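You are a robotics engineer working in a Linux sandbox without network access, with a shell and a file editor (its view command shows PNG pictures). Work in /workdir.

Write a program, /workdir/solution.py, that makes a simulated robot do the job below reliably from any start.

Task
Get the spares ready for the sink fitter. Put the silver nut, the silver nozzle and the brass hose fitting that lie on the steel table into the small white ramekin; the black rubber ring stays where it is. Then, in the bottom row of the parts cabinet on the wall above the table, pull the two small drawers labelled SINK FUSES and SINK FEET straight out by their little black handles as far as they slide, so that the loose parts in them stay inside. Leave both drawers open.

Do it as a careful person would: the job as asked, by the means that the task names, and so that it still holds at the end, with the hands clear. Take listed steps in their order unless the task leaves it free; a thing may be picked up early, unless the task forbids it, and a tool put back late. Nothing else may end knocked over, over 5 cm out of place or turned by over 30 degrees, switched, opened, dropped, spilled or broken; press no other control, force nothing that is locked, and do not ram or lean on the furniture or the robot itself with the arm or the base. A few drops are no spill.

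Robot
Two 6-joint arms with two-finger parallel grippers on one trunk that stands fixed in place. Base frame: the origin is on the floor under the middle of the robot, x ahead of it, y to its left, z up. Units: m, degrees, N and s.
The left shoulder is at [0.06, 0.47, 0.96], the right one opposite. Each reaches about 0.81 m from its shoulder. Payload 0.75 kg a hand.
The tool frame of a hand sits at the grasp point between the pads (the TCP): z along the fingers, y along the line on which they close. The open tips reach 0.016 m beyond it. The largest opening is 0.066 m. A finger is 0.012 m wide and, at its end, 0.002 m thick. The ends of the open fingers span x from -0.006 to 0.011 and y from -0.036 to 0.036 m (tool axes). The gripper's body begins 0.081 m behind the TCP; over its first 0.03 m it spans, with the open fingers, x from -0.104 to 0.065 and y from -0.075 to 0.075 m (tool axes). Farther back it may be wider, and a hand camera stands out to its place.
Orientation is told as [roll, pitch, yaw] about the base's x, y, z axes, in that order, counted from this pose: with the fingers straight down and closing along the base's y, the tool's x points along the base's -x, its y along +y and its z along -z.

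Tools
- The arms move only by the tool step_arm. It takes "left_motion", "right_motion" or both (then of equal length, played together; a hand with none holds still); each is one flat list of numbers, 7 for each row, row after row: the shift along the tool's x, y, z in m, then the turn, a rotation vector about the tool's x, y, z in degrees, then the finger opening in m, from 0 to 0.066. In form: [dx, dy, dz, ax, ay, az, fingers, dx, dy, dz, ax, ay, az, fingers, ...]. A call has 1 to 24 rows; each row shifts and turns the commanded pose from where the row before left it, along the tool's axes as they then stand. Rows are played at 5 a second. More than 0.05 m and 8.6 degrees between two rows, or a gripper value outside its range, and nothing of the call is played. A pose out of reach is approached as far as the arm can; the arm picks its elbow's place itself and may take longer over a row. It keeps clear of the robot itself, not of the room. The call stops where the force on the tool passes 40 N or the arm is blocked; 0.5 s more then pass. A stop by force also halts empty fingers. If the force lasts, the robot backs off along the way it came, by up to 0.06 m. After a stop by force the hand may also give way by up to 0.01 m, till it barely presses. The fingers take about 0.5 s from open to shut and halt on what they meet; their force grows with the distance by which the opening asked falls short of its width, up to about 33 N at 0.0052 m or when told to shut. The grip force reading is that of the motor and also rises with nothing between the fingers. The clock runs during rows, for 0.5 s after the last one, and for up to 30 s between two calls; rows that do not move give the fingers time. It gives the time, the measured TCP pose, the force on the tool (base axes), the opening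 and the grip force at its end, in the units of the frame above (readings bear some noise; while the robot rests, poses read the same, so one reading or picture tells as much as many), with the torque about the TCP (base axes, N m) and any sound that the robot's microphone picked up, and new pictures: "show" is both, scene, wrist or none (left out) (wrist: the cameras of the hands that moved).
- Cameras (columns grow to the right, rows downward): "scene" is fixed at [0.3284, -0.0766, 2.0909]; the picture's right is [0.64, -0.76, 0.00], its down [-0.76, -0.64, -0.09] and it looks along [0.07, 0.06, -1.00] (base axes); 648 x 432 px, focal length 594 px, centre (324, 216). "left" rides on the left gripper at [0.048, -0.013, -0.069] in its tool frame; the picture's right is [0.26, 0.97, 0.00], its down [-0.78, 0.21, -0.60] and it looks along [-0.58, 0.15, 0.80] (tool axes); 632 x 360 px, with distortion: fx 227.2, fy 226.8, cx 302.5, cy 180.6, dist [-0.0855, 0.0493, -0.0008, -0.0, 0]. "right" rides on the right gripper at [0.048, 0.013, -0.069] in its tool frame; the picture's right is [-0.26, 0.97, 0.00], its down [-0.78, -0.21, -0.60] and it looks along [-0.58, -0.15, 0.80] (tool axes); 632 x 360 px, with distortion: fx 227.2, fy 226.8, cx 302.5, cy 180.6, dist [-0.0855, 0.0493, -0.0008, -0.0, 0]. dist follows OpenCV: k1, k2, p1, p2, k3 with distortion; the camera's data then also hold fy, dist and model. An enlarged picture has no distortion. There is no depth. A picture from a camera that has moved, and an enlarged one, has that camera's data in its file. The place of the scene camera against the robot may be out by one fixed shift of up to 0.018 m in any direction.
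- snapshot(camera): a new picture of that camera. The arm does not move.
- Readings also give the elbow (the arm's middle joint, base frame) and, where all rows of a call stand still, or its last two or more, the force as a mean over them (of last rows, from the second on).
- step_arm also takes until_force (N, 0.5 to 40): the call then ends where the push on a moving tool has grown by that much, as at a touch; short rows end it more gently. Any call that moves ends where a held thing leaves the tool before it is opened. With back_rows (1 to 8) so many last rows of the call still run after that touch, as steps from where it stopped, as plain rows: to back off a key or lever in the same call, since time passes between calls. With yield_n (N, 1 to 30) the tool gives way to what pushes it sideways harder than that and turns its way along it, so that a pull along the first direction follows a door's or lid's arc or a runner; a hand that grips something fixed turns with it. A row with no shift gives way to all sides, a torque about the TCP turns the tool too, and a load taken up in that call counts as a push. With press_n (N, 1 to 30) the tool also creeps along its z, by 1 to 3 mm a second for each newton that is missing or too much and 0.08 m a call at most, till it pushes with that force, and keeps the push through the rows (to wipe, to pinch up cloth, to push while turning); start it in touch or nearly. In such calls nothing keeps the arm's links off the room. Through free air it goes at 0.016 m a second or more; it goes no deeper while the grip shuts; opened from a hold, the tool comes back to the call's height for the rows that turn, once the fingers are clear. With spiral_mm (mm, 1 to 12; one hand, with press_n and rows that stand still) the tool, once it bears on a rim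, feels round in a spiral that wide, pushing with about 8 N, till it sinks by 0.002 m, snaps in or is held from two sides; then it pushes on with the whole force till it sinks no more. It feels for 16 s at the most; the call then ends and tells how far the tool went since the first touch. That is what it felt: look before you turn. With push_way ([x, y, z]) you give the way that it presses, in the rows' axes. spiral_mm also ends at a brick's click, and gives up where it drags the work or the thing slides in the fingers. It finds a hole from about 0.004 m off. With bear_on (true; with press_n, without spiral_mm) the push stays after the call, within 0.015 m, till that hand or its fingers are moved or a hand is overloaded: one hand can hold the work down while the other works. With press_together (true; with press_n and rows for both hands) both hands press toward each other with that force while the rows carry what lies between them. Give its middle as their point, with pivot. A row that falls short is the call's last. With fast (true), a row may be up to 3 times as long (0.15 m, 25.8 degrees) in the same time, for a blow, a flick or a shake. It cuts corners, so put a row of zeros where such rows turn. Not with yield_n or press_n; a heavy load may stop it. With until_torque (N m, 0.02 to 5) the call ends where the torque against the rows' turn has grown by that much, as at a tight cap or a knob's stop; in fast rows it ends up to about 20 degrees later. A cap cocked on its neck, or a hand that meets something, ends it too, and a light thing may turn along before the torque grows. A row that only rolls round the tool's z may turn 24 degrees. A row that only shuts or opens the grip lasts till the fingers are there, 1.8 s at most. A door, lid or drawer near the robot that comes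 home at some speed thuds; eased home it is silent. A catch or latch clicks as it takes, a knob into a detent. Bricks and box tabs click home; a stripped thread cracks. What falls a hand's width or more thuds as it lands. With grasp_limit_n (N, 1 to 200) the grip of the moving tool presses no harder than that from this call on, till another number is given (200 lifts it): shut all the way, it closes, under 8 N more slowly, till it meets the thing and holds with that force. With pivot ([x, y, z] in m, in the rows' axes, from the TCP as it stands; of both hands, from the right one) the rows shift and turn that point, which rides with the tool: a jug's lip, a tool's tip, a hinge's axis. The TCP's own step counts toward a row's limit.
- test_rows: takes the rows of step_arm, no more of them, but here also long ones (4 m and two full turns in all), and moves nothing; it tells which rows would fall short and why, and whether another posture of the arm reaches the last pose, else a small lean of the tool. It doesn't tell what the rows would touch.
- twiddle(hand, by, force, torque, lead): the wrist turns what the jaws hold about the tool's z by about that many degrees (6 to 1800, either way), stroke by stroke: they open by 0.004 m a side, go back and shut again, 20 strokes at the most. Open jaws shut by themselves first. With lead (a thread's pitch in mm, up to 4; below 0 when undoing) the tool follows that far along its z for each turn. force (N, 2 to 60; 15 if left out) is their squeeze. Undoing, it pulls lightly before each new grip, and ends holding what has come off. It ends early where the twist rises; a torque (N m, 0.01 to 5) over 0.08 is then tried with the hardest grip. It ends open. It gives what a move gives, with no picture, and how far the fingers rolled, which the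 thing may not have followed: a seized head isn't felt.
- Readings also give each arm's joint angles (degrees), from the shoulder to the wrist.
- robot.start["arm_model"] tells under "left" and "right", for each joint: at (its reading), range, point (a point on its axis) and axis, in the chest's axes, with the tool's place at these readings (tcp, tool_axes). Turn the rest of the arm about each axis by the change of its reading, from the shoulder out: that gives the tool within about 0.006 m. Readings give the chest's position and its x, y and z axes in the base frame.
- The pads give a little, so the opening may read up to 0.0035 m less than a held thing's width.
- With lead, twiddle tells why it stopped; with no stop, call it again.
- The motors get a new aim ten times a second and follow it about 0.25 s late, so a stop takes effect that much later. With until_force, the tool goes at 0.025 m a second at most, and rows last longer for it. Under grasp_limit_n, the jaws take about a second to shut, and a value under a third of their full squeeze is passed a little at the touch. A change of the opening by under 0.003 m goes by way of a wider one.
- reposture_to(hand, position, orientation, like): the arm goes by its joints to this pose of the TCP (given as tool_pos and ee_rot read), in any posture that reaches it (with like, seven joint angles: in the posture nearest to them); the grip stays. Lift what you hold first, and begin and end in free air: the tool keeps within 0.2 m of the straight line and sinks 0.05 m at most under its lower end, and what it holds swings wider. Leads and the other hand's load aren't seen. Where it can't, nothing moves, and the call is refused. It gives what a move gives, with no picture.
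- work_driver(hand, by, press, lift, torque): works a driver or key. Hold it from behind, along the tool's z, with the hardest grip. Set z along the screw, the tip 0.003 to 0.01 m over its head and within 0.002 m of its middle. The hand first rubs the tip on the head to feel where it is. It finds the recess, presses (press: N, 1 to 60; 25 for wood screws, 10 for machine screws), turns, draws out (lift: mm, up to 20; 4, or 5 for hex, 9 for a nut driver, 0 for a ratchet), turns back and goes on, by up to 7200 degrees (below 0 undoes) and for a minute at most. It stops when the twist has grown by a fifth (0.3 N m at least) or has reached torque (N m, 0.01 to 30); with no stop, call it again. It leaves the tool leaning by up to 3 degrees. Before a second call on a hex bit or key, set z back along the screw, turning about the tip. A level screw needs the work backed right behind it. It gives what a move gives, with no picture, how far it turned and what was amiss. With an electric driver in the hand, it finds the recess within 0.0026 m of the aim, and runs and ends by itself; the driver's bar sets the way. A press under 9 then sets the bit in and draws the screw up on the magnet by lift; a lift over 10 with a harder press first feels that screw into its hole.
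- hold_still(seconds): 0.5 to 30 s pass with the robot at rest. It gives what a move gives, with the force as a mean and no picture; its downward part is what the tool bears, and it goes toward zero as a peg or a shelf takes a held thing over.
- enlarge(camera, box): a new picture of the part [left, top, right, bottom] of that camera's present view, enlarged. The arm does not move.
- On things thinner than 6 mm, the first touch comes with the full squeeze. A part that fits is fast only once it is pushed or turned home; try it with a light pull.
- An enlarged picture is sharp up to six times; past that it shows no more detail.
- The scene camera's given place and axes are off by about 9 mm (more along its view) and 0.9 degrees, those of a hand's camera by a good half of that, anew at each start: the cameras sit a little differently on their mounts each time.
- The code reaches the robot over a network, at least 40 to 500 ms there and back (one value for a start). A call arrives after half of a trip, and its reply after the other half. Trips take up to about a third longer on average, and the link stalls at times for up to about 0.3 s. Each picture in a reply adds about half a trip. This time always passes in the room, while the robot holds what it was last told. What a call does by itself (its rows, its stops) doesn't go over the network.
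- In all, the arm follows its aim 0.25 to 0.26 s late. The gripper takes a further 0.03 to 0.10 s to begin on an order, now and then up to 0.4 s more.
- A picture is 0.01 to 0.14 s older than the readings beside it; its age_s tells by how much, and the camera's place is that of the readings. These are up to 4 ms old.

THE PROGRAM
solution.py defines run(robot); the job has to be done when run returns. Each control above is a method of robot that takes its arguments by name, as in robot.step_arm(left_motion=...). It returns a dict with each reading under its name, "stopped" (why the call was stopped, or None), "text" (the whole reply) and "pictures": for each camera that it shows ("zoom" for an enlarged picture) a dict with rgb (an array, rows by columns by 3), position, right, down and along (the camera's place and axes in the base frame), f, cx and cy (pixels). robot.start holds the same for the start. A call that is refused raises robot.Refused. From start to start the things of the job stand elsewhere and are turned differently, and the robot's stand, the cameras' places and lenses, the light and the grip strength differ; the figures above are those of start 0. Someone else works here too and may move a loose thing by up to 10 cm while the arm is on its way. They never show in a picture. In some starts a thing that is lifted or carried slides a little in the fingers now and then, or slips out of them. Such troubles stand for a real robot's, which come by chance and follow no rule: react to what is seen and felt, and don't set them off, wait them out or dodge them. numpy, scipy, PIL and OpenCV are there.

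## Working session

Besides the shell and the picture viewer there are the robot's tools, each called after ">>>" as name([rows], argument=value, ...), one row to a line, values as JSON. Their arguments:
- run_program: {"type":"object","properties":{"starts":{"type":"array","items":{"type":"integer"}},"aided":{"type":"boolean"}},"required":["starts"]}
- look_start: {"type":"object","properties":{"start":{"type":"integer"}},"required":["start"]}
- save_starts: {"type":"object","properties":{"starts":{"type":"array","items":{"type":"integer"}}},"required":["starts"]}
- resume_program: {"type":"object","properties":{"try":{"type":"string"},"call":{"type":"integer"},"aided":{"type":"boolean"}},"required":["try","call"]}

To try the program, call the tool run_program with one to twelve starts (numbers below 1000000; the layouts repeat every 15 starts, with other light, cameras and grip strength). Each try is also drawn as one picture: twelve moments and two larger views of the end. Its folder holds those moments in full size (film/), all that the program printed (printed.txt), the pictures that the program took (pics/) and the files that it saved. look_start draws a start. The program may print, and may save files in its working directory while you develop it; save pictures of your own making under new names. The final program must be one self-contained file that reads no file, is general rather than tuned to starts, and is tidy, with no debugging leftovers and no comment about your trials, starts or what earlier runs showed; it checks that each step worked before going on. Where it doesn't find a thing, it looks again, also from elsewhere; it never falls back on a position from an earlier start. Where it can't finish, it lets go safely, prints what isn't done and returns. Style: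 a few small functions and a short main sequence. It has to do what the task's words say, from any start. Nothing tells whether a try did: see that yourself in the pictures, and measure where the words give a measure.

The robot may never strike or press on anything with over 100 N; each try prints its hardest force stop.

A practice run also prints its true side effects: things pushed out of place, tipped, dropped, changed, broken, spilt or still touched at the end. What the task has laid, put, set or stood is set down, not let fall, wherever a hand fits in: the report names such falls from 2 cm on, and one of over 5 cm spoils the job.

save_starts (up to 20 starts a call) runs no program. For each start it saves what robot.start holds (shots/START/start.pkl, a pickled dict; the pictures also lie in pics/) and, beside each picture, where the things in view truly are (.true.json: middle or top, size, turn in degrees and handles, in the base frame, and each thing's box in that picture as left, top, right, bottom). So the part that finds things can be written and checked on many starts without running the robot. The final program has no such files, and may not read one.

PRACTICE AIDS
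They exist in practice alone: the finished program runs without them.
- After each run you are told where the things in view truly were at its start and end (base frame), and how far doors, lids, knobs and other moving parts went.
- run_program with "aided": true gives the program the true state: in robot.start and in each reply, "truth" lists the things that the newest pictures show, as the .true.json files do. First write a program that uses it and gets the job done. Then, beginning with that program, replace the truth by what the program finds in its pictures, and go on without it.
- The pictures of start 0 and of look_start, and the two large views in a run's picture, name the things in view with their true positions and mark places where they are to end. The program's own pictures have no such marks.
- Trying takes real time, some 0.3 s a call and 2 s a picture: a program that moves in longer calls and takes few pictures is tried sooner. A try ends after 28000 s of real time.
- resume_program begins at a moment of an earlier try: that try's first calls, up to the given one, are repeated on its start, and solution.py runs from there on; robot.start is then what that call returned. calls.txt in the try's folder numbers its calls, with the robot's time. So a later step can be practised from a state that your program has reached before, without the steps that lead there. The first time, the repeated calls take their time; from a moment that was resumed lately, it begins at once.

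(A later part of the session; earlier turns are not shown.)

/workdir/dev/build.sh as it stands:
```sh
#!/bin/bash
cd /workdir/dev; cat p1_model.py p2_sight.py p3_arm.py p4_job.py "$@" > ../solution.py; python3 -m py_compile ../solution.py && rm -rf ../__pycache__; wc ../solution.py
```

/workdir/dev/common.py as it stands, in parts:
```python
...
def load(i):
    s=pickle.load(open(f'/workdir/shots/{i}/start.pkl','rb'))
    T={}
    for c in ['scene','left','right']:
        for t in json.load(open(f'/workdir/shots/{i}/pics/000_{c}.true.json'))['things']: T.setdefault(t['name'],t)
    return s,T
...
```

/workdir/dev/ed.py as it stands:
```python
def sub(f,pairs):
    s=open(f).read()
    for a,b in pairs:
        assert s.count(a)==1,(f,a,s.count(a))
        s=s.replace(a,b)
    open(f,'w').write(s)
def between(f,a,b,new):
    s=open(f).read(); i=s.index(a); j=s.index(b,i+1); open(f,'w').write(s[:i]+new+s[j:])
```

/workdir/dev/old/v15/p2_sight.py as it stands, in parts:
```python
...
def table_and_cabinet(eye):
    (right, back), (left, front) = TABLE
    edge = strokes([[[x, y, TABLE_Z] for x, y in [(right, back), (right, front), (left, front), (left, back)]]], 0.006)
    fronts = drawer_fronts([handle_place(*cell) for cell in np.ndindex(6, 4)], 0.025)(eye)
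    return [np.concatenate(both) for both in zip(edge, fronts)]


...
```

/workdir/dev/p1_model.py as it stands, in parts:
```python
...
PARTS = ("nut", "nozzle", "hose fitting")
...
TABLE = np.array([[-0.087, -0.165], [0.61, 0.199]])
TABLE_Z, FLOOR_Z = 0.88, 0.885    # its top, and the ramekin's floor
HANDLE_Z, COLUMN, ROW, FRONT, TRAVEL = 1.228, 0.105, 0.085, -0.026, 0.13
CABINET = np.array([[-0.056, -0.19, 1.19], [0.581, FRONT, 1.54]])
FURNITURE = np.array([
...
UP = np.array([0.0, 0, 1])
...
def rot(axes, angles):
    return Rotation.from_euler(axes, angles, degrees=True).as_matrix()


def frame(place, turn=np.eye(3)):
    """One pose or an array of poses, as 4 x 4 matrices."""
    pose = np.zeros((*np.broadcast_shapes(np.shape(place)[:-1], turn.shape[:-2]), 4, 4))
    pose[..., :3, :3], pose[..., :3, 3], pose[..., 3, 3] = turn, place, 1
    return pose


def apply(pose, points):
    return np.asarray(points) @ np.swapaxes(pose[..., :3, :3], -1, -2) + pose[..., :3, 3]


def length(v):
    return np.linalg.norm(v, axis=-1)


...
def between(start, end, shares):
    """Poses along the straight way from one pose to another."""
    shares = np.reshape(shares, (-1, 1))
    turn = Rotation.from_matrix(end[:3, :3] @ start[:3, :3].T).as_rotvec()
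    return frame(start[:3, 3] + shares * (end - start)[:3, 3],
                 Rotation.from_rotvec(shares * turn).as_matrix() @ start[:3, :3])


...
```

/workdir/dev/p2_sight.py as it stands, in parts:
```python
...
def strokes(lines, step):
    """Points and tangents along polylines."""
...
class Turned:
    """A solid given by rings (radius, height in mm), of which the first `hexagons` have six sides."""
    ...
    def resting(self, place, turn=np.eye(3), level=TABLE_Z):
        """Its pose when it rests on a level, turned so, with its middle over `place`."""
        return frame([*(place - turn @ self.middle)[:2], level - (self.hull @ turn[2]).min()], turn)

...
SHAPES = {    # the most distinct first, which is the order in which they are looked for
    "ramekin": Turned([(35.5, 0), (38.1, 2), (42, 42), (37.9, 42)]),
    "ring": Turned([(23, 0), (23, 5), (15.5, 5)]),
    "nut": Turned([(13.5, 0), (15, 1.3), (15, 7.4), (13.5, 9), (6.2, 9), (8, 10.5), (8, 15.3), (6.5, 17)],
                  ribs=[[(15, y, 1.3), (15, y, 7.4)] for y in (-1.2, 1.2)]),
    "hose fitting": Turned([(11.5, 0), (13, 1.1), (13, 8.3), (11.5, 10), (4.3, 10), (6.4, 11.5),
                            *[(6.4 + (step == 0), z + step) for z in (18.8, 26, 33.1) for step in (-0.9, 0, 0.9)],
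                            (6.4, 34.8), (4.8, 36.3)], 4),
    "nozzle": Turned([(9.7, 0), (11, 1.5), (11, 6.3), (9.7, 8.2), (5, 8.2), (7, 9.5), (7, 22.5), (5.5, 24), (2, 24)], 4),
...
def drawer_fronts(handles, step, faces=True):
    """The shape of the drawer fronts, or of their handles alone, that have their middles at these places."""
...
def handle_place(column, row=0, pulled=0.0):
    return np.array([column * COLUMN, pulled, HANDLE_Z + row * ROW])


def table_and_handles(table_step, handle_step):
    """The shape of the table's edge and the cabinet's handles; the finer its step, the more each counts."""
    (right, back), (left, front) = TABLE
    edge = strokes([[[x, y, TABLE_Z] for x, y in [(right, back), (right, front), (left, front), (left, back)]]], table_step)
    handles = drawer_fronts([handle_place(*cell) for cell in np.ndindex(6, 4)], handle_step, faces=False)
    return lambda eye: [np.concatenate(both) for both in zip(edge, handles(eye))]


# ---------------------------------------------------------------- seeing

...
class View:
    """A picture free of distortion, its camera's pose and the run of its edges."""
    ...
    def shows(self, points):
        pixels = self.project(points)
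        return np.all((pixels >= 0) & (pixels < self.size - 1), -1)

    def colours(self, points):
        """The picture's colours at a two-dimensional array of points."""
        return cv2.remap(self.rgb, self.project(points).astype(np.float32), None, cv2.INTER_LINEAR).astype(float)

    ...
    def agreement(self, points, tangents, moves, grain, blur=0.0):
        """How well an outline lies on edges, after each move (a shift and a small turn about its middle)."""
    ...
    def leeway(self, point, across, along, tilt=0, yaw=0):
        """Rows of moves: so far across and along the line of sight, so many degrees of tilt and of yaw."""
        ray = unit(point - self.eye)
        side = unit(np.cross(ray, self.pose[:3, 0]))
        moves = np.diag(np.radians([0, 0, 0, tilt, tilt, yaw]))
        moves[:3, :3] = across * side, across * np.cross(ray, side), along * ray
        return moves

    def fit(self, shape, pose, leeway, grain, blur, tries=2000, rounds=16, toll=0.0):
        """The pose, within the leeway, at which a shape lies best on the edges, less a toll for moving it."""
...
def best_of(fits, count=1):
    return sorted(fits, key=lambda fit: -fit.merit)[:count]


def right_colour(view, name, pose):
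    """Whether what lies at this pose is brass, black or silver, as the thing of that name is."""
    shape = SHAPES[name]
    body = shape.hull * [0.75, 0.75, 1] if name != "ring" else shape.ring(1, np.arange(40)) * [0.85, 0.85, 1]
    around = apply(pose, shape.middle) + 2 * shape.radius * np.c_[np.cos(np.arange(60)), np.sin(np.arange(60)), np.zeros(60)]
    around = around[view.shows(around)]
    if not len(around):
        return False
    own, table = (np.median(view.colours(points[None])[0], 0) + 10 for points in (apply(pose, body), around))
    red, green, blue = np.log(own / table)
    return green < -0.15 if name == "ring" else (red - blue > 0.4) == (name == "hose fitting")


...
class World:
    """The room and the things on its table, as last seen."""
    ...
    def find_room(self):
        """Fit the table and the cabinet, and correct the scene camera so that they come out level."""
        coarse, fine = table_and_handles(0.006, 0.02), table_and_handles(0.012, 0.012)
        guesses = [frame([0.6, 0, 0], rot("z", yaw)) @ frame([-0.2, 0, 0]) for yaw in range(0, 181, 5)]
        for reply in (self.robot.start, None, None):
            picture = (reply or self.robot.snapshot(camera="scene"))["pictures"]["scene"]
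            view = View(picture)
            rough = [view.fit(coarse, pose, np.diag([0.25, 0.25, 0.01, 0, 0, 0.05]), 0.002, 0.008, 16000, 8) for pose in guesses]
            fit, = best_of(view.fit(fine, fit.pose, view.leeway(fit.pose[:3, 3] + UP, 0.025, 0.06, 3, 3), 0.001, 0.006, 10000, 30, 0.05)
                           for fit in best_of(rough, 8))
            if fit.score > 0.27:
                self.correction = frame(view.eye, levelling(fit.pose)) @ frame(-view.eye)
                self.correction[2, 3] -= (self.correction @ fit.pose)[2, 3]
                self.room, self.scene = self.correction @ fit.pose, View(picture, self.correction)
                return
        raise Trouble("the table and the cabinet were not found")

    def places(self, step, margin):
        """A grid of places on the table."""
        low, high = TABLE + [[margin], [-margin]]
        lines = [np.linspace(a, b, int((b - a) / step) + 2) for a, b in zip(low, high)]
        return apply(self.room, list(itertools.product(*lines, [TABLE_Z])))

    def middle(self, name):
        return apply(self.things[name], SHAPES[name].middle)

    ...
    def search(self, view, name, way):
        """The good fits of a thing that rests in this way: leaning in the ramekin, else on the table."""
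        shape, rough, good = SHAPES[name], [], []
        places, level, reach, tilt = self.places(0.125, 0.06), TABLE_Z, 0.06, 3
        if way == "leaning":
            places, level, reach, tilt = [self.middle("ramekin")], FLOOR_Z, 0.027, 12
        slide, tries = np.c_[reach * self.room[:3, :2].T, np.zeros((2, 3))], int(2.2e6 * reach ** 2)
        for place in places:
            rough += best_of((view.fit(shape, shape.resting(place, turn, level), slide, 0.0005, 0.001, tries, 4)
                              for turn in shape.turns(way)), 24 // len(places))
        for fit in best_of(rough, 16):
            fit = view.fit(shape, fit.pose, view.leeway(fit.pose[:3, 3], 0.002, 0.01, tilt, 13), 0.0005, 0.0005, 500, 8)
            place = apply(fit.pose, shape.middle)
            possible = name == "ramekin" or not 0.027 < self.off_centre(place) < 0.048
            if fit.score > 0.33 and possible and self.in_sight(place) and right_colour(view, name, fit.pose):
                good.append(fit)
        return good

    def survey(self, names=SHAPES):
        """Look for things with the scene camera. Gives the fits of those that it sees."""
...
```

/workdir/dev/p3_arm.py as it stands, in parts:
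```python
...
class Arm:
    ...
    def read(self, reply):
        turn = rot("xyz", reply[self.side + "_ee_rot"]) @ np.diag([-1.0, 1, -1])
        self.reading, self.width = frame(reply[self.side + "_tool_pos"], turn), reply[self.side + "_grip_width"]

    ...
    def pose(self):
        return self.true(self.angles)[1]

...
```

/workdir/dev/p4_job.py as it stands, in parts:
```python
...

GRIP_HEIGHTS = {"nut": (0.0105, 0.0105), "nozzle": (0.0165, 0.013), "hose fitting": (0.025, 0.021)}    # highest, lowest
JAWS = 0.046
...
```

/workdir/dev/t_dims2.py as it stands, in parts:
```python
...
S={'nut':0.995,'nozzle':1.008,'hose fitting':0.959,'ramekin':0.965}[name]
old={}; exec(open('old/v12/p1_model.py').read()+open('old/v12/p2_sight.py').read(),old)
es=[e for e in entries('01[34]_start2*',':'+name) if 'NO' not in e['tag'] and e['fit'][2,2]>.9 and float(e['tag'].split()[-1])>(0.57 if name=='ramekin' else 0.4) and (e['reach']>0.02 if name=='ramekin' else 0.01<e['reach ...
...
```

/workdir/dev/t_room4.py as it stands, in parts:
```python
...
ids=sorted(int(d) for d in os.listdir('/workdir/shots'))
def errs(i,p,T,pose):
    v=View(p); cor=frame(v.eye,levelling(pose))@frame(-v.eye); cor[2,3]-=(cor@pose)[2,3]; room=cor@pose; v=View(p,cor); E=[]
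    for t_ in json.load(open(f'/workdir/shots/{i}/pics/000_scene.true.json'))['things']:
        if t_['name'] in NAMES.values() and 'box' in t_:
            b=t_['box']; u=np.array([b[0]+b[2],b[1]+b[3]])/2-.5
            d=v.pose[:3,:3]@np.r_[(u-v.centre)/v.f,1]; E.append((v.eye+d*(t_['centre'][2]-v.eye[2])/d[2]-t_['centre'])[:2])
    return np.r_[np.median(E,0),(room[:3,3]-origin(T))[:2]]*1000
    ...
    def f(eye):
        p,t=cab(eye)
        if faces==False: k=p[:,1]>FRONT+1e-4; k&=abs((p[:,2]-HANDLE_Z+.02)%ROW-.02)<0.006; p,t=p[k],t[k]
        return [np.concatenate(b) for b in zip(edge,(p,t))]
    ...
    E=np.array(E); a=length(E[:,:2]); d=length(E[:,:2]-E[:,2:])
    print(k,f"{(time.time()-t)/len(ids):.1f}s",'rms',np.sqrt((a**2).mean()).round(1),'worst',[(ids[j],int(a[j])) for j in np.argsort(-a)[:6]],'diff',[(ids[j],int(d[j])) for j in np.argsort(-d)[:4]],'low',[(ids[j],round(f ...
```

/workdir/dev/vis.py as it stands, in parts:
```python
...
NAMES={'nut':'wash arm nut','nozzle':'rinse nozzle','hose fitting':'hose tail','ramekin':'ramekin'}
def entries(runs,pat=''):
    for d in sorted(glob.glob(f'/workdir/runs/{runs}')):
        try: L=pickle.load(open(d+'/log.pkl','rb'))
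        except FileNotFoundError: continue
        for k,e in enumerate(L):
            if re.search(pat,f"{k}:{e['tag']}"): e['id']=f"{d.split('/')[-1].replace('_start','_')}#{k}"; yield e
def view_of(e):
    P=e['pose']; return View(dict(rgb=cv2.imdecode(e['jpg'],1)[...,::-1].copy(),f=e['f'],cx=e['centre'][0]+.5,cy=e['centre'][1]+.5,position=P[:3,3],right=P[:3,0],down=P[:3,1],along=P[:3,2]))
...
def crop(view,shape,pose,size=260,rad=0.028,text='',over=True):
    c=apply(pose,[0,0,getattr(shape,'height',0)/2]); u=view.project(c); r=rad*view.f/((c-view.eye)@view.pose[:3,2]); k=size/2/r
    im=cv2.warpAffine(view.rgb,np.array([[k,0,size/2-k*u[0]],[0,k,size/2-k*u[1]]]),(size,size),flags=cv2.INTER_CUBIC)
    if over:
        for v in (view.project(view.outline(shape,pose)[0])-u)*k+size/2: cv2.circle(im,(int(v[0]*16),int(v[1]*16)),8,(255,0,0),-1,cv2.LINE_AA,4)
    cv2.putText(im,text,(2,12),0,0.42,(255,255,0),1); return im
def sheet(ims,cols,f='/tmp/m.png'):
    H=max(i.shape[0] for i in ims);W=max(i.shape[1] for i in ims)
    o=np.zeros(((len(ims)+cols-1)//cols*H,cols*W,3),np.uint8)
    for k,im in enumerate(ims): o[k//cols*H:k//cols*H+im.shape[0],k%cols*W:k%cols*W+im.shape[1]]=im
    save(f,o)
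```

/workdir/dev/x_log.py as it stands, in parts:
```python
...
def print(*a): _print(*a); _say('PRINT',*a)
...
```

View /tmp/m.png

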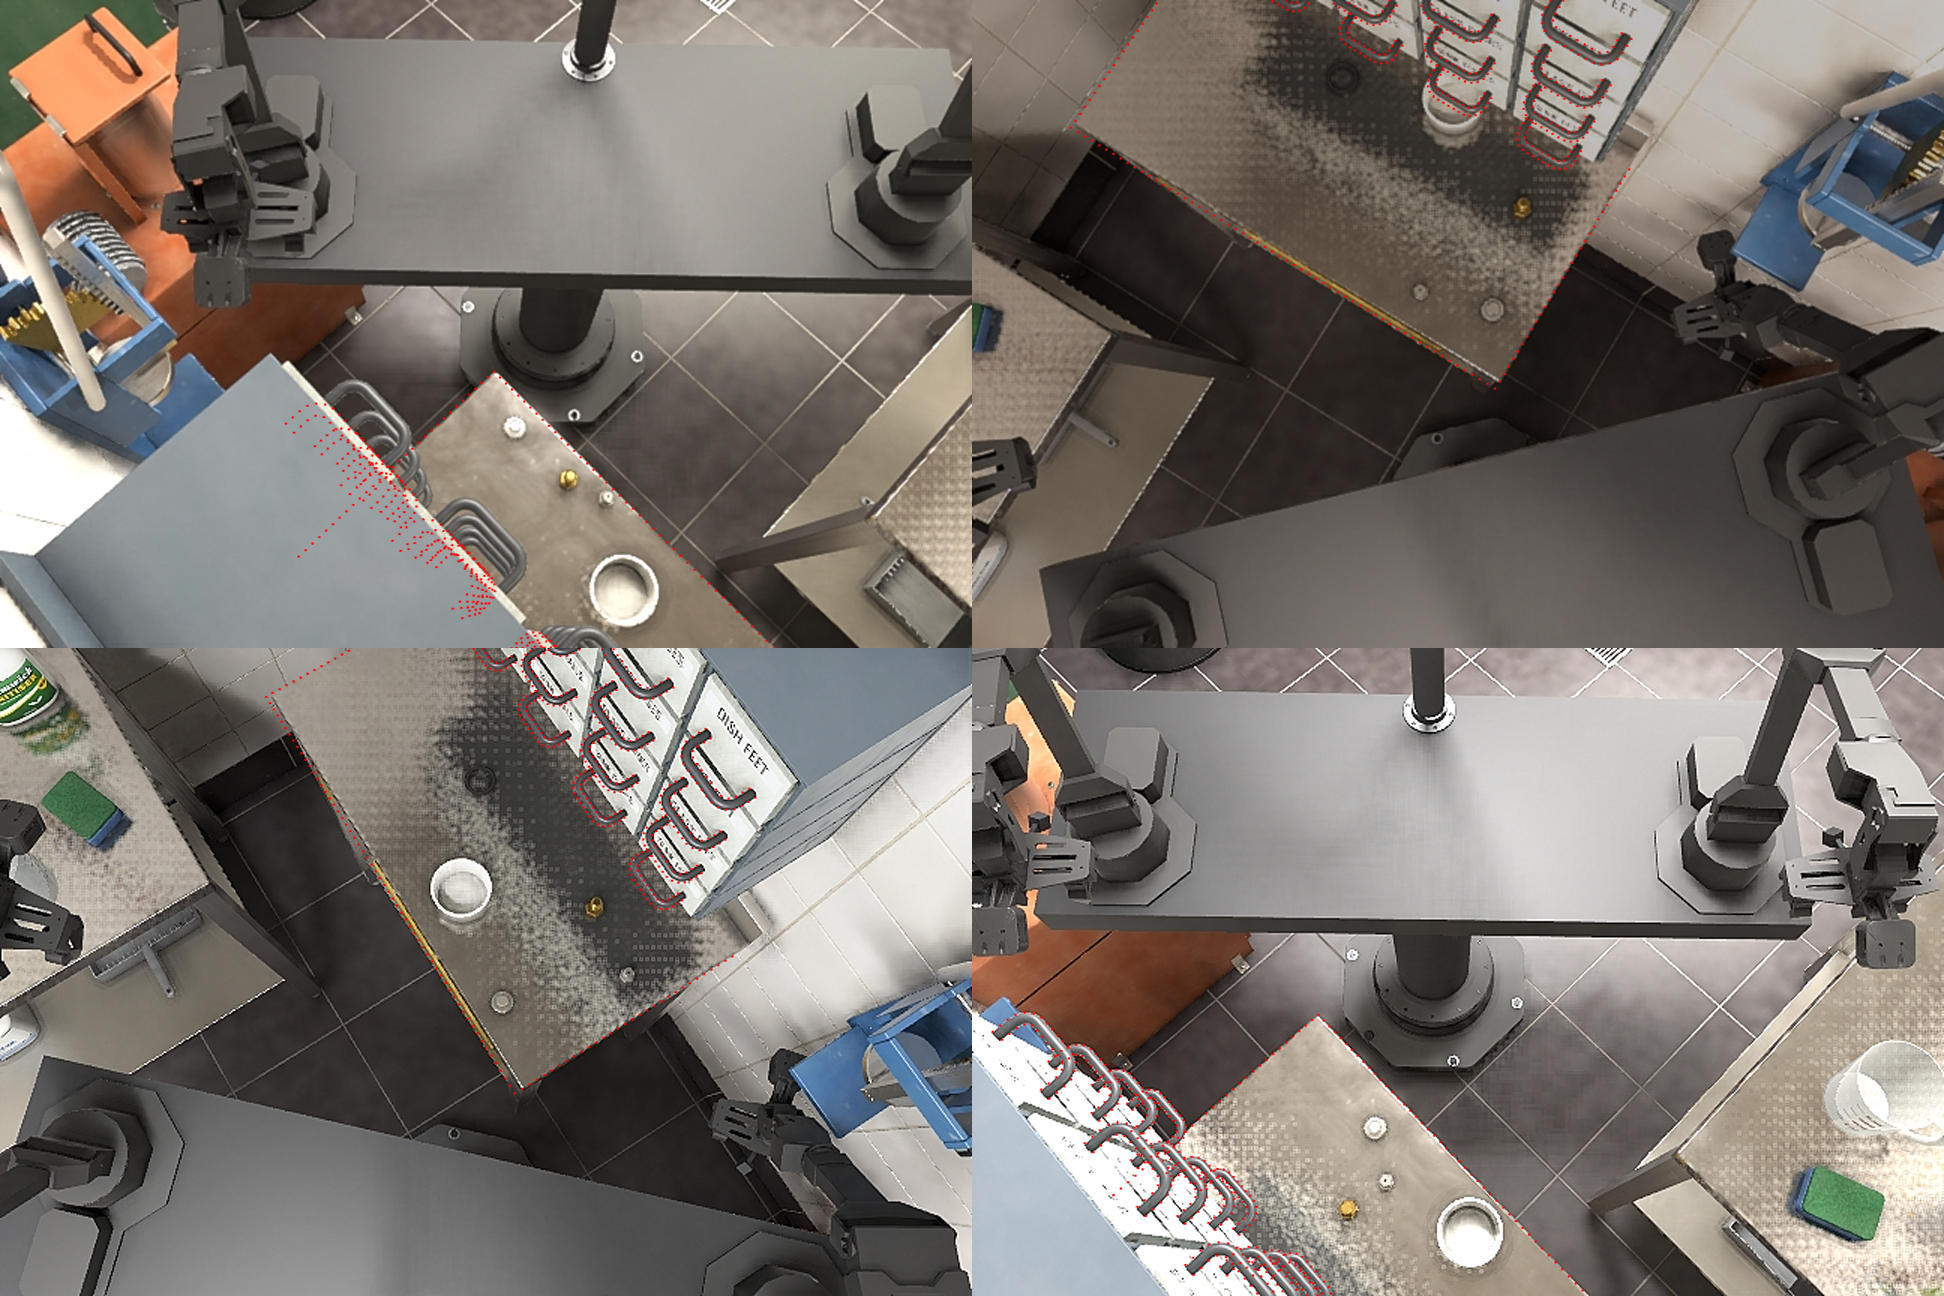

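```bash
cd /workdir/dev; export OMP_NUM_THREADS=1 OPENBLAS_NUM_THREADS=1; cat > /tmp/c.py <<'E'
import sys; sys.path.insert(0,'/workdir/dev')
from vis import *
class R: pass
ims=[]
W={}
for i in (301,303,315,316,328,334,319,273,325,310):
    s,T=load(i); r=R(); r.start=s; w=World(r); W[i]=(w.scene,w.room)
def score(line):
    p,t=strokes([line],0.004); tot=[]
    for v,room in W.values():
        P=apply(room,p); k=v.shows(P)
        if k.sum()>15: tot.append(v.agreement(P[k],(t@room[:3,:3].T)[k],np.zeros((1,6)),0.001)[0])
    return np.mean(tot)
zs=np.arange(1.52,1.57,0.004); ys=np.arange(-0.05,-0.015,0.002); xs=np.arange(-0.075,-0.04,0.002)
print('    ',(ys*1000).round().astype(int))
for z in zs: print(round(z,3),np.array([int(100*score([[-0.05,y,z],[0.57,y,z]])) for y in ys]))
print('    ',(xs*1000).round().astype(int))
for z in zs: print(round(z,3),np.array([int(100*score([[x,-0.04,z],[x,-0.18,z]])) for x in xs]))
E
python3 /tmp/c.py
```

```text
     [-50 -48 -46 -44 -42 -40 -38 -36 -34 -32 -30 -28 -26 -24 -22 -20 -18 -16]
1.52 [ 9 12 11 10  6 15 27 51 21 11 16  8 -9 -3  0  0  2  3]
1.524 [ 0  5 10 11 13 12 20 47 45  8 15  6 15 -4 -1  0  1 -3]
1.528 [ 0  0  0  5 11 10 17 31 65 30 12 13  6  2  5  0  2 -1]
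1.532 [ 0  0  0  0  0  4 13 15 43 74  9 26  4 10 -2  2  8  4]
1.536 [ 0  0  0  0  0  0  0  5 25 54 68 16 27  8  3  0  0  8]
1.54 [ 0  0  0  0  0  0  0  0  2 28 67 36 32 21 13  7  0  2]
1.544 [ 0  0  0  0  0  0  0  0  0  5 41 53 33 29 25 13  8  1]
1.548 [ 0  0  0  0  0  0  0  0  0  0 13 48 32 28 25 22 20  9]
1.552 [ 0  0  0  0  0  0  0  0  0  0  3 28 43 25 24 14 21 18]
1.556 [ 0  0  0  0  0  0  0  0  0  0  0 11 39 26 30 16 11 12]
1.56 [ 0  0  0  0  0  0  0  0  0  0  0  2 22 36 22 28 16  7]
1.564 [ 0  0  0  0  0  0  0  0  0  0  0  0 11 32 26 28 16 16]
1.568 [ 0  0  0  0  0  0  0  0  0  0  0  0  3 22 33 22 28 12]
     [-75 -73 -71 -69 -67 -65 -63 -61 -59 -57 -55 -53 -51 -49 -47 -45 -43 -41]
1.52 [ 5  2  0 19 33 47 20  3  0  0  0  7 23  9  9  6  1 10]
1.524 [ 1  1  4 17 12 30 39 15  0  0  1 16 22  9  5  5 10  0]
1.528 [ 1  0 10 18 13  4 24 38 10  1  4 28 14  5  8  7  0  0]
1.532 [ 0  0 17 16 13  1  1 29 37  4 17 24  9 11  4  0  0  0]
1.536 [ 0  5 13  9  7  0  0  1 36 38 25 19 14  1  0  0  0 -1]
1.54 [ 0 12 20 13  1  0  0  0  8 48 66 18  0  0  0  0  0  0]
1.544 [ 2 17 10 10  0  0  0  2  0 44 69 17  0  0  0  0  0  0]
1.548 [ 9 19 10  5  0  0  1  2 20 37 18 39 10  0  0  0  0  0]
1.552 [17 24 13  2  0  0  4 11 27 17  0 25 38  7  0  0 -1  0]
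1.556 [14 11 11  4 -5  5 11 11 25  2  0  0 28 30  4  0  0  0]
1.56 [24  8  9 -5 11  9 10 15 21  0  0  0  5 31 24  3 -1  0]
1.564 [21 17  0 12  7  7  5 27  5 -1 -1  0 -1 11 33 21  0  0]
1.568 [ 4 11 12  7  7  7  9 26  0  0 -1 -1 -1 -1 12 26 19  1]
```

```bash
cd /workdir/dev; export OMP_NUM_THREADS=1 OPENBLAS_NUM_THREADS=1; python3 - <<'E'
from ed import *
between('p2_sight.py','def table_and_handles(','# ---------------------------------------------------------------- seeing','''def table_and_cabinet(edge_step, handle_step):
    """The shape of the two tops and the cabinet's handles; the finer its step, the more each counts."""
    tops = [[[x, y, z] for x, y in [(right, back), (right, front), (left, front), (left, back)]]
            for ((right, back), (left, front)), z in [(TABLE, TABLE_Z), (CABINET[:, :2] - [0, 0.004], CABINET[1, 2])]]
    edges = strokes(tops, edge_step)
    handles = drawer_fronts([handle_place(*cell) for cell in np.ndindex(6, 4)], handle_step, faces=False)
    return lambda eye: [np.concatenate(both) for both in zip(edges, handles(eye))]


''')
sub('p2_sight.py',[("table_and_handles(0.006, 0.02), table_and_handles(0.012, 0.012)","table_and_cabinet(0.008, 0.02), table_and_cabinet(0.012, 0.012)")])
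sub('p1_model.py',[("[0.581, FRONT, 1.54]]","[0.581, FRONT, 1.541]]")])
E
cat > t_room6.py <<'E'
import sys; sys.path.insert(0,'/workdir/dev')
src=open('/workdir/dev/t_room4.py').read(); exec(src[:src.index('def mk')])
from multiprocessing import Pool
def rough(i):
    view=View(load(i)[0]['pictures']['scene']); coarse=table_and_cabinet(0.008,0.02)
    guesses = [frame([0.6, 0, 0], rot("z", yaw)) @ frame([-0.2, 0, 0]) for yaw in range(0, 181, 5)]
    return [tuple(f) for f in best_of([view.fit(coarse, pose, np.diag([0.25, 0.25, 0.01, 0, 0, 0.05]), 0.002, 0.008, 16000, 8) for pose in guesses],8)]
try: C=pickle.load(open('/tmp/rough2.pkl','rb'))
except FileNotFoundError: C={}
todo=[i for i in ids if i not in C]
with Pool(2) as P: C.update(zip(todo,P.map(rough,todo)))
pickle.dump(C,open('/tmp/rough2.pkl','wb'))
def one(a):
    i,(es,hs,toll,tilt,grain,n)=a; shape=table_and_cabinet(es,hs)
    s,T=load(i); p=s['pictures']['scene']; v=View(p)
    F=best_of((v.fit(shape,f[2],v.leeway(f[2][:3,3]+UP,0.025,0.06,tilt,3),grain,0.006,10000,30,toll) for f in C[i][:n]),n)
    return errs(i,p,T,F[0].pose),F[0].score,sum(f.score>F[0].score-0.03 for f in F)
for var in eval(sys.argv[1]):
    t=time.time()
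    with Pool(2) as P: E,S,agree=zip(*P.map(one,[(i,var) for i in ids]))
    E=np.array(E); a=length(E[:,:2]); d=length(E[:,:2]-E[:,2:])
    print(var,f"{(time.time()-t)/len(ids):.1f}s",'rms',np.sqrt((a**2).mean()).round(1),'worst',[(ids[j],int(a[j])) for j in np.argsort(-a)[:6]],'diff',[(ids[j],int(d[j])) for j in np.argsort(-d)[:5]],'low',[(ids[j],round(float(S[j]),2)) for j in np.argsort(S)[:5]],'alone',[ids[j] for j in range(len(ids)) if agree[j]<2],flush=True)
E
timeout 575 python3 t_room6.py "[(0.012,0.012,0.05,3,0.001,4)]"
```

```text
(0.012, 0.012, 0.05, 3, 0.001, 4) 0.4s rms 12.3 worst [(377, 36), (18, 28), (321, 26), (319, 25), (360, 22), (366, 21)] diff [(361, 8), (377, 7), (369, 5), (6, 4), (456, 4)] low [(501, 0.3), (321, 0.38), (531, 0.38), (489, 0.4), (549, 0.4)] alone []
```

```bash
cd /workdir/dev; export OMP_NUM_THREADS=1 OPENBLAS_NUM_THREADS=1; timeout 575 python3 t_room6.py "[(0.016,0.008,0.05,3,0.001,4),(0.012,0.012,0.03,3,0.001,4),(0.02,0.008,0.03,3,0.001,4)]"
```

```text
(0.016, 0.008, 0.05, 3, 0.001, 4) 0.5s rms 12.5 worst [(501, 41), (18, 30), (319, 27), (321, 26), (360, 22), (366, 21)] diff [(501, 24), (6, 4), (351, 4), (456, 4), (18, 4)] low [(501, 0.27), (531, 0.33), (441, 0.37), (306, 0.37), (321, 0.38)] alone [361, 501]
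(0.012, 0.012, 0.03, 3, 0.001, 4) 0.4s rms 12.4 worst [(377, 37), (18, 28), (319, 26), (321, 26), (366, 22), (360, 22)] diff [(361, 8), (377, 8), (369, 5), (456, 4), (6, 4)] low [(501, 0.3), (321, 0.38), (531, 0.38), (489, 0.4), (549, 0.4)] alone [398]
(0.02, 0.008, 0.03, 3, 0.001, 4) 0.5s rms 12.5 worst [(501, 41), (18, 30), (319, 27), (321, 26), (360, 23), (366, 23)] diff [(351, 110), (501, 24), (6, 4), (18, 4), (456, 4)] low [(501, 0.26), (531, 0.33), (441, 0.35), (306, 0.36), (549, 0.37)] alone []
```

```bash
cd /workdir/dev; export OMP_NUM_THREADS=1 OPENBLAS_NUM_THREADS=1; sed -i 's/if fit.score > 0.27:\n                self.correction/XX/' p2_sight.py; python3 - <<'E'
from ed import *
sub('p2_sight.py',[("            if fit.score > 0.27:\n                self.correction","            if fit.score > 0.22:\n                self.correction")])
E
cat > t_surv3.py <<'E'
# replays surveys in which a part lies fallen on the table
import sys; sys.path.insert(0,'/workdir/dev')
from vis import *
from multiprocessing import Pool
def one(run):
    out=[]; w=World.__new__(World); w.things={}; w.stowed={}; w.pulled={}; w.backdrop=None; done=set()
    for e in entries(run,'survey'):
        T=e['truth']; v=view_of(e); w.room=e['room']; w.scene=v; w.table_view=lambda:v
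        if not w.backdrop:
            w.survey(); off=(w.middle('ramekin')-T['ramekin']['centre'])[:2]; continue
        v.backdrop=w.backdrop; w.things['ramekin']=e['things'].get('ramekin',w.things['ramekin'])
        for n in PARTS:
            t=T[NAMES[n]]; key=(n,tuple(np.round(t['centre'],2)))
            if t.get('tilt',0)>30 and length(np.subtract(t['centre'],T['ramekin']['centre'])[:2])>0.04 and t['centre'][2]>0.8 and key not in done:
                done.add(key); t0=time.time(); F=best_of(w.search(v,n,'fallen'),16)
                D=[length(apply(f.pose,SHAPES[n].middle)[:2]-off-t['centre'][:2]) for f in F]
                out.append(f"{e['id']} {n} tilt {t['tilt']} true {max([f.score for f,d in zip(F,D) if d<0.012],default=0):.2f} false {max([f.score for f,d in zip(F,D) if d>=0.012],default=0):.2f} {time.time()-t0:.0f}s")
    return out
with Pool(2) as P:
    for o in P.imap(one,[d.split('/')[-1] for d in sorted(glob.glob('/workdir/runs/'+sys.argv[1]))]):
        for l in o: print(l,flush=True)
E
timeout 570 python3 t_surv3.py '01[89]*'
```

```text
018_256#38 hose fitting tilt 104 true 0.37 false 0.00 35s
018_258#50 nozzle tilt 104 true 0.49 false 0.00 30s
018_258#66 hose fitting tilt 104 true 0.34 false 0.00 33s
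018_261#6 nut tilt 180 true 0.56 false 0.44 22s
018_263#42 hose fitting tilt 104 true 0.40 false 0.00 33s
019_271#25 nozzle tilt 104 true 0.59 false 0.00 31s
019_271#39 hose fitting tilt 104 true 0.53 false 0.00 38s
019_273#31 hose fitting tilt 104 true 0.00 false 0.00 37s
019_276#9 nut tilt 180 true 0.55 false 0.50 26s
019_276#31 nut tilt 180 true 0.65 false 0.49 26s
019_276#47 hose fitting tilt 104 true 0.49 false 0.00 37s
019_278#32 hose fitting tilt 104 true 0.49 false 0.00 46s
019_284#6 nut tilt 131 true 0.52 false 0.38 26s
```

```bash
cd /workdir/dev; export OMP_NUM_THREADS=1 OPENBLAS_NUM_THREADS=1; cat > /tmp/b.py <<'E'
import sys; sys.path.insert(0,'/workdir/dev')
from vis import *
ims=[]
for run,k in (('019_start273',31),('018_start258',66),('018_start256',38)):
    E=list(entries(run,'survey'))
    w=World.__new__(World); w.things={}; w.stowed={}; w.pulled={}; w.backdrop=None
    e=E[0]; v=view_of(e); w.room=e['room']; w.scene=v; w.table_view=lambda:v; w.survey(); off=w.middle('ramekin')-e['truth']['ramekin']['centre']
    e=[x for x in E if x['id'].endswith(f'#{k}')][0]; v=view_of(e); v.backdrop=w.backdrop; T=e['truth']['hose tail']
    sh=SHAPES['hose fitting']; c=np.array(T['centre'])+off; print(len(w.places(0.125,0.06)))
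    for roll in (0,10,20,30,40,50):
        F=best_of((v.fit(sh,sh.resting(c,rot('ZYZ',[yaw,104,roll])),np.c_[0.01*np.eye(3)[:2],np.zeros((2,3))],0.0005,0.001,500,4) for yaw in range(0,360,15)),1)
        for f in F:
            g=v.fit(sh,f.pose,v.leeway(f.pose[:3,3],0.002,0.01,3,13),0.0005,0.0005,500,8)
            ims.append(crop(v,sh,g.pose,text=f'{roll} {f.score:.2f} {g.score:.2f} {right_colour(v,"hose fitting",g.pose)}'))
sheet(ims,6)
E
python3 /tmp/b.py
```

```text
18
18
18
```

View /tmp/m.png

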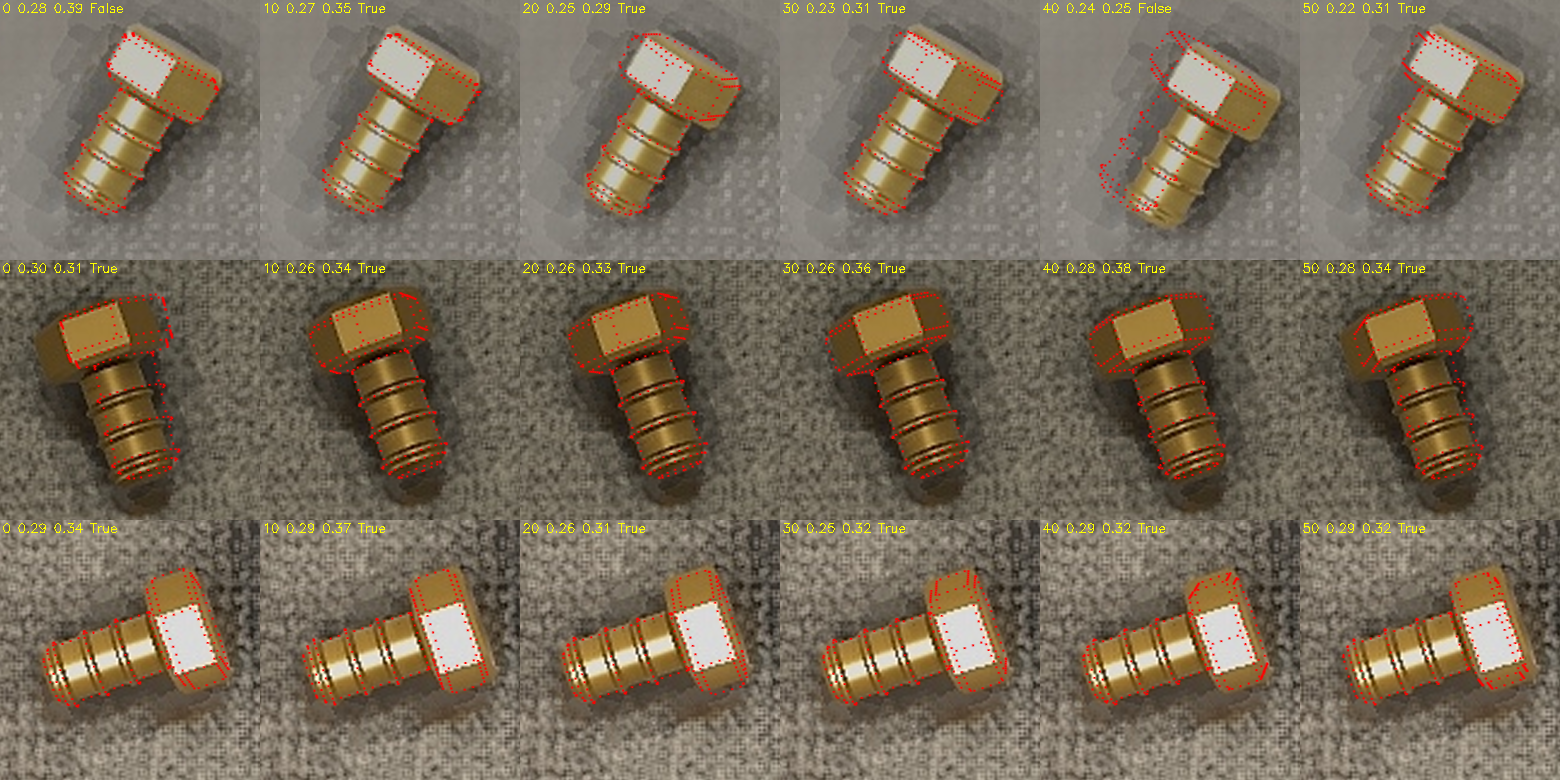

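```bash
cd /workdir/dev; export OMP_NUM_THREADS=1 OPENBLAS_NUM_THREADS=1; cat > /tmp/d.py <<'E'
import sys; sys.path.insert(0,'/workdir/dev')
from vis import *
S={n:[] for n in PARTS}; ims=[]
def warm(view,name,pose):
    shape=SHAPES[name]; body=shape.hull*[0.75,0.75,1]
    around = apply(pose, shape.middle) + 2 * shape.radius * np.c_[np.cos(np.arange(60)), np.sin(np.arange(60)), np.zeros(60)]
    around = around[view.shows(around)]
    if not len(around): return None
    own=np.log((view.colours(apply(pose,body)[None])[0]+10)/(np.median(view.colours(around[None])[0],0)+10)); w=own[:,0]-own[:,2]
    m=np.median(own,0); return [m[0]-m[2],*np.percentile(w,[50,65,80])]
for e in entries('01[6-9]*','find|survey'):
    v=None
    if e['tag']=='survey': L=[(n,p) for n,p in e['things'].items() if n in PARTS and e['id'].endswith('#0')]
    else: L=[(e['name'],e['fit'])] if e['name'] in PARTS and 'NO' not in e['tag'] and float(e['tag'].split()[-1])>0.45 else []
    for n,p in L:
        v=v or view_of(e); w=warm(v,n,p)
        if w: S[n].append(w)
for n in PARTS: A=np.array(S[n]); print(n,len(A),'min',A.min(0).round(2),'5%',np.percentile(A,5,0).round(2),'95%',np.percentile(A,95,0).round(2),'max',A.max(0).round(2))
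for e in entries('019*','(find|track) (hose|noz)'):
    if e['fit'][2,2]<0 and 'NO' not in e['tag'] and float(e['tag'].split()[-1])>0.4: ims.append(crop(view_of(e),SHAPES[e['name']],e['fit'],320,0.024,e['id']+e['tag'][-5:]))
print(len(ims)); sheet(ims[::max(1,len(ims)//12)][:12],6)
print({k:load(0)[1][v]['size'] for k,v in NAMES.items()})
E
python3 /tmp/d.py
```

```text
nut 88 min [-0.13 -0.1  -0.07 -0.06] 5% [-0.08 -0.07 -0.06 -0.05] 95% [0.02 0.02 0.03 0.06] max [0.1  0.09 0.11 0.12]
nozzle 70 min [-0.52 -0.5  -0.47 -0.45] 5% [-0.07 -0.07 -0.06 -0.06] 95% [0.03 0.03 0.04 0.06] max [0.05 0.05 0.06 0.09]
hose fitting 74 min [0.47 0.47 0.54 0.61] 5% [0.57 0.59 0.63 0.67] 95% [0.81 0.77 0.82 0.95] max [0.85 0.81 0.87 1.03]
19
{'nut': [0.03, 0.03, 0.017], 'nozzle': [0.022, 0.022, 0.024], 'hose fitting': [0.026, 0.026, 0.038], 'ramekin': [0.087, 0.087, 0.042]}
```

View /tmp/m.png

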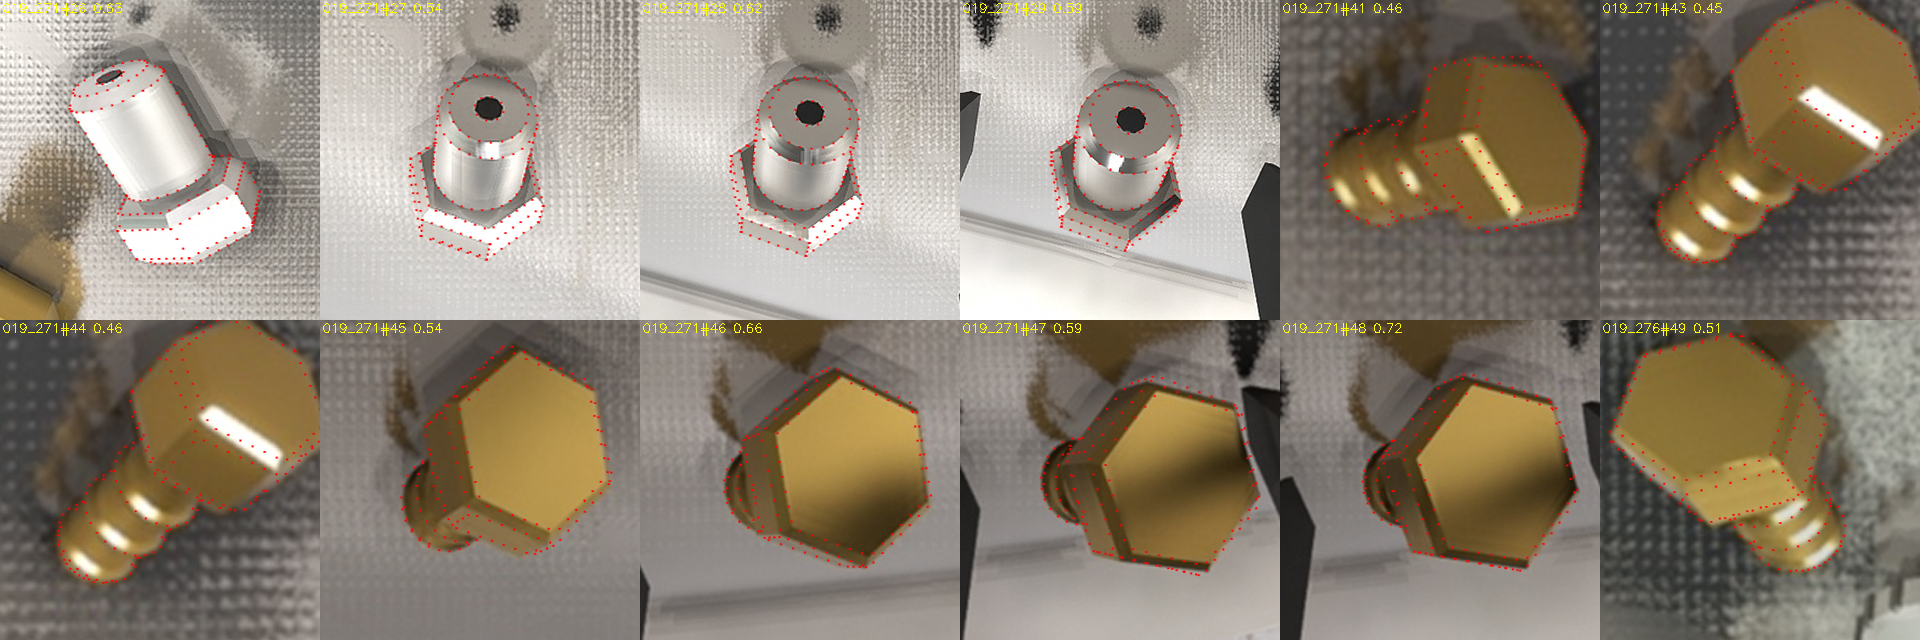

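```bash
cd /workdir/dev; export OMP_NUM_THREADS=1 OPENBLAS_NUM_THREADS=1; cat > /tmp/e.py <<'E'
import sys; sys.path.insert(0,'/workdir/dev')
from vis import *
U=[];F=[]
for e in entries('01[789]*','(find|track) hose'):
    if 'NO' not in e['tag'] and float(e['tag'].split()[-1])>0.4: (F if e['fit'][2,2]<0 else U).append((e))
U=[(view_of(e),e['fit']) for e in U[::max(1,len(U)//12)][:12]]; F=[(view_of(e),e['fit']) for e in F[::max(1,len(F)//12)][:12]]
def mk(s,c,r0=11.5):
    return Turned([(r0,0),(13,c),(13,8.3+s),(11.5,10+s),(4.3,10+s),(6.4,11.5+s),*[(6.4+(k==0),z+k+s) for z in (18.8,26,33.1) for k in (-.9,0,.9)],(6.4,34.8+s),(4.8,36.3+s)],4)
for s,c in ((0,1.1),(0.8,1.7),(1.7,1.7),(1.7,2.2),(1.7,2.8)):
    sh=mk(s,c); r=[np.mean([v.fit(sh,p@frame([0,0,-s/1000]),v.leeway(p[:3,3],0.002,0.005,4,8),0.0003,0.0003).score for v,p in L]) for L in (U,F)]
    print(s,c,np.round(r,3),flush=True)
E
python3 /tmp/e.py
```

```text
0 1.1 [0.576 0.543]
0.8 1.7 [0.573 0.56 ]
1.7 1.7 [0.597 0.593]
1.7 2.2 [0.579 0.577]
1.7 2.8 [0.582 0.557]
```

```bash
cd /workdir/dev; export OMP_NUM_THREADS=1 OPENBLAS_NUM_THREADS=1; python3 - <<'E'
from ed import *
sub('p2_sight.py',[
('''Turned([(11.5, 0), (13, 1.1), (13, 8.3), (11.5, 10), (4.3, 10), (6.4, 11.5),
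                            *[(6.4 + (step == 0), z + step) for z in (18.8, 26, 33.1) for step in (-0.9, 0, 0.9)],
                            (6.4, 34.8), (4.8, 36.3)], 4),''','''Turned([(11.5, 0), (13, 1.7), (13, 10), (11.5, 11.7), (4.3, 11.7), (6.4, 13.2),
                            *[(6.4 + (step == 0), z + step) for z in (20.5, 27.7, 34.8) for step in (-0.9, 0, 0.9)],
                            (6.4, 36.5), (4.8, 38)], 4),'''),
("(red - blue > 0.4) ==","(red - blue > 0.27) =="),
('''            if fit.score > 0.33 and possible and''','''            if fit.score > least and possible and'''),
('''        shape, rough, good = SHAPES[name], [], []
''','''        shape, rough, good = SHAPES[name], [], []
        least = 0.25 if name == "hose fitting" else 0.33    # its colour tells much
'''),
])
sub('p4_job.py',[('"hose fitting": (0.025, 0.021)','"hose fitting": (0.0265, 0.0225)')])
E
timeout 300 python3 t_surv3.py '019_start273'; cat t_flow.py | head -30; timeout 250 python3 t_flow.py 7 2>&1 | tail -5; grep -cE 'LETGO|release' /tmp/trace.txt; ./build.sh x_log.py
```

```text
019_273#31 hose fitting tilt 104 true 0.43 false 0.00 37s
# dry run on a purely kinematic stand-in: catches Python errors and planning dead ends only
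import sys,os
os.chdir('/tmp'); sys.path.insert(0,'/workdir/dev')
for f in ('p1_model','p2_sight','p3_arm','p4_job'): exec(compile(open(f'/workdir/dev/{f}.py').read(),f'/workdir/dev/{f}.py','exec'))
from common import load,origin,RC
NAMES={'nut':'wash arm nut','nozzle':'rinse nozzle','hose fitting':'hose tail','ramekin':'ramekin'}
s0,T=load(int(sys.argv[1]))
class Fake:
    class Refused(Exception): pass
    def __init__(s):
        s.start=s0; s.pose={k:frame(s0[k+'_tool_pos'],rot('xyz',s0[k+'_ee_rot'])@np.diag([-1.,1,-1])) for k in SHOULDER}; s.w={k:.066 for k in SHOULDER}; s.t=0; s.aim=dict(s.pose)
        s.cam={k:np.linalg.inv(s.pose[k])@View(s0['pictures'][k]).pose for k in SHOULDER}
    def rep(s):
        r=dict(stopped=None,text='',time=s.t)
        for k,P in s.pose.items():
            r[k+'_tool_pos']=P[:3,3]; r[k+'_ee_rot']=Rotation.from_matrix(P[:3,:3]@np.diag([-1.,1,-1])).as_euler('xyz',degrees=True); r[k+'_grip_width']=s.w[k]
        return r
    def step_arm(s,**kw):
        for k in SHOULDER:
            rows=np.reshape(kw.get(k+'_motion',[]),(-1,7)); assert len(rows)<=24
            for r in rows:
                assert length(r[:3])<=.05 and length(r[3:6])<=8.6
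                s.aim[k]=s.aim[k]@frame(r[:3],Rotation.from_rotvec(r[3:6],degrees=True).as_matrix()); s.w[k]=max(r[6],.014); s.t+=.2
                c,q=inverse(k,s.aim[k]),inverse(k,s.pose[k]); b=float(os.environ.get('K',1.05))*np.radians([0.13,0.45+1.05*length((s.pose[k][:3,3]-SHOULDER[k])[:2]),0.3,0.1,0.17,0.05])
                s.pose[k]=forward(k,np.clip(q,c-b,c+b))[1]
                if s.pose[k][2,3]>1.15 and r[6]==0 and (s.pose[k][:3,3]-origin(T))@RC[:,1]>.128: s.pose[k][:3,3]-=RC[:,1]*((s.pose[k][:3,3]-origin(T))@RC[:,1]-.128)
        s.t+=.7; return s.rep()
    def reposture_to(s,hand,position,orientation,like): s.aim[hand]=s.pose[hand]=frame(position,rot('xyz',orientation)@np.diag([-1.,1,-1])); return s.rep()
    def snapshot(s,camera): return dict(pictures={camera:s0['pictures'][camera]})
    def enlarge(s,camera,box):
out of the right arm's reach
out of the right arm's reach
Not done: SINK FUSES is not fully open; SINK FEET is not fully open.
6
 1432  8668 74556 ../solution.py
```

```bash
cd /workdir; wc solution.py; grep -c 'faults.json' solution.py; grep -c 'def on_trial' solution.py; mkdir -p dev/old/v16; cp dev/p?_*.py dev/old/v16/
```

```text
 1432  8668 74556 solution.py
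0
1
```

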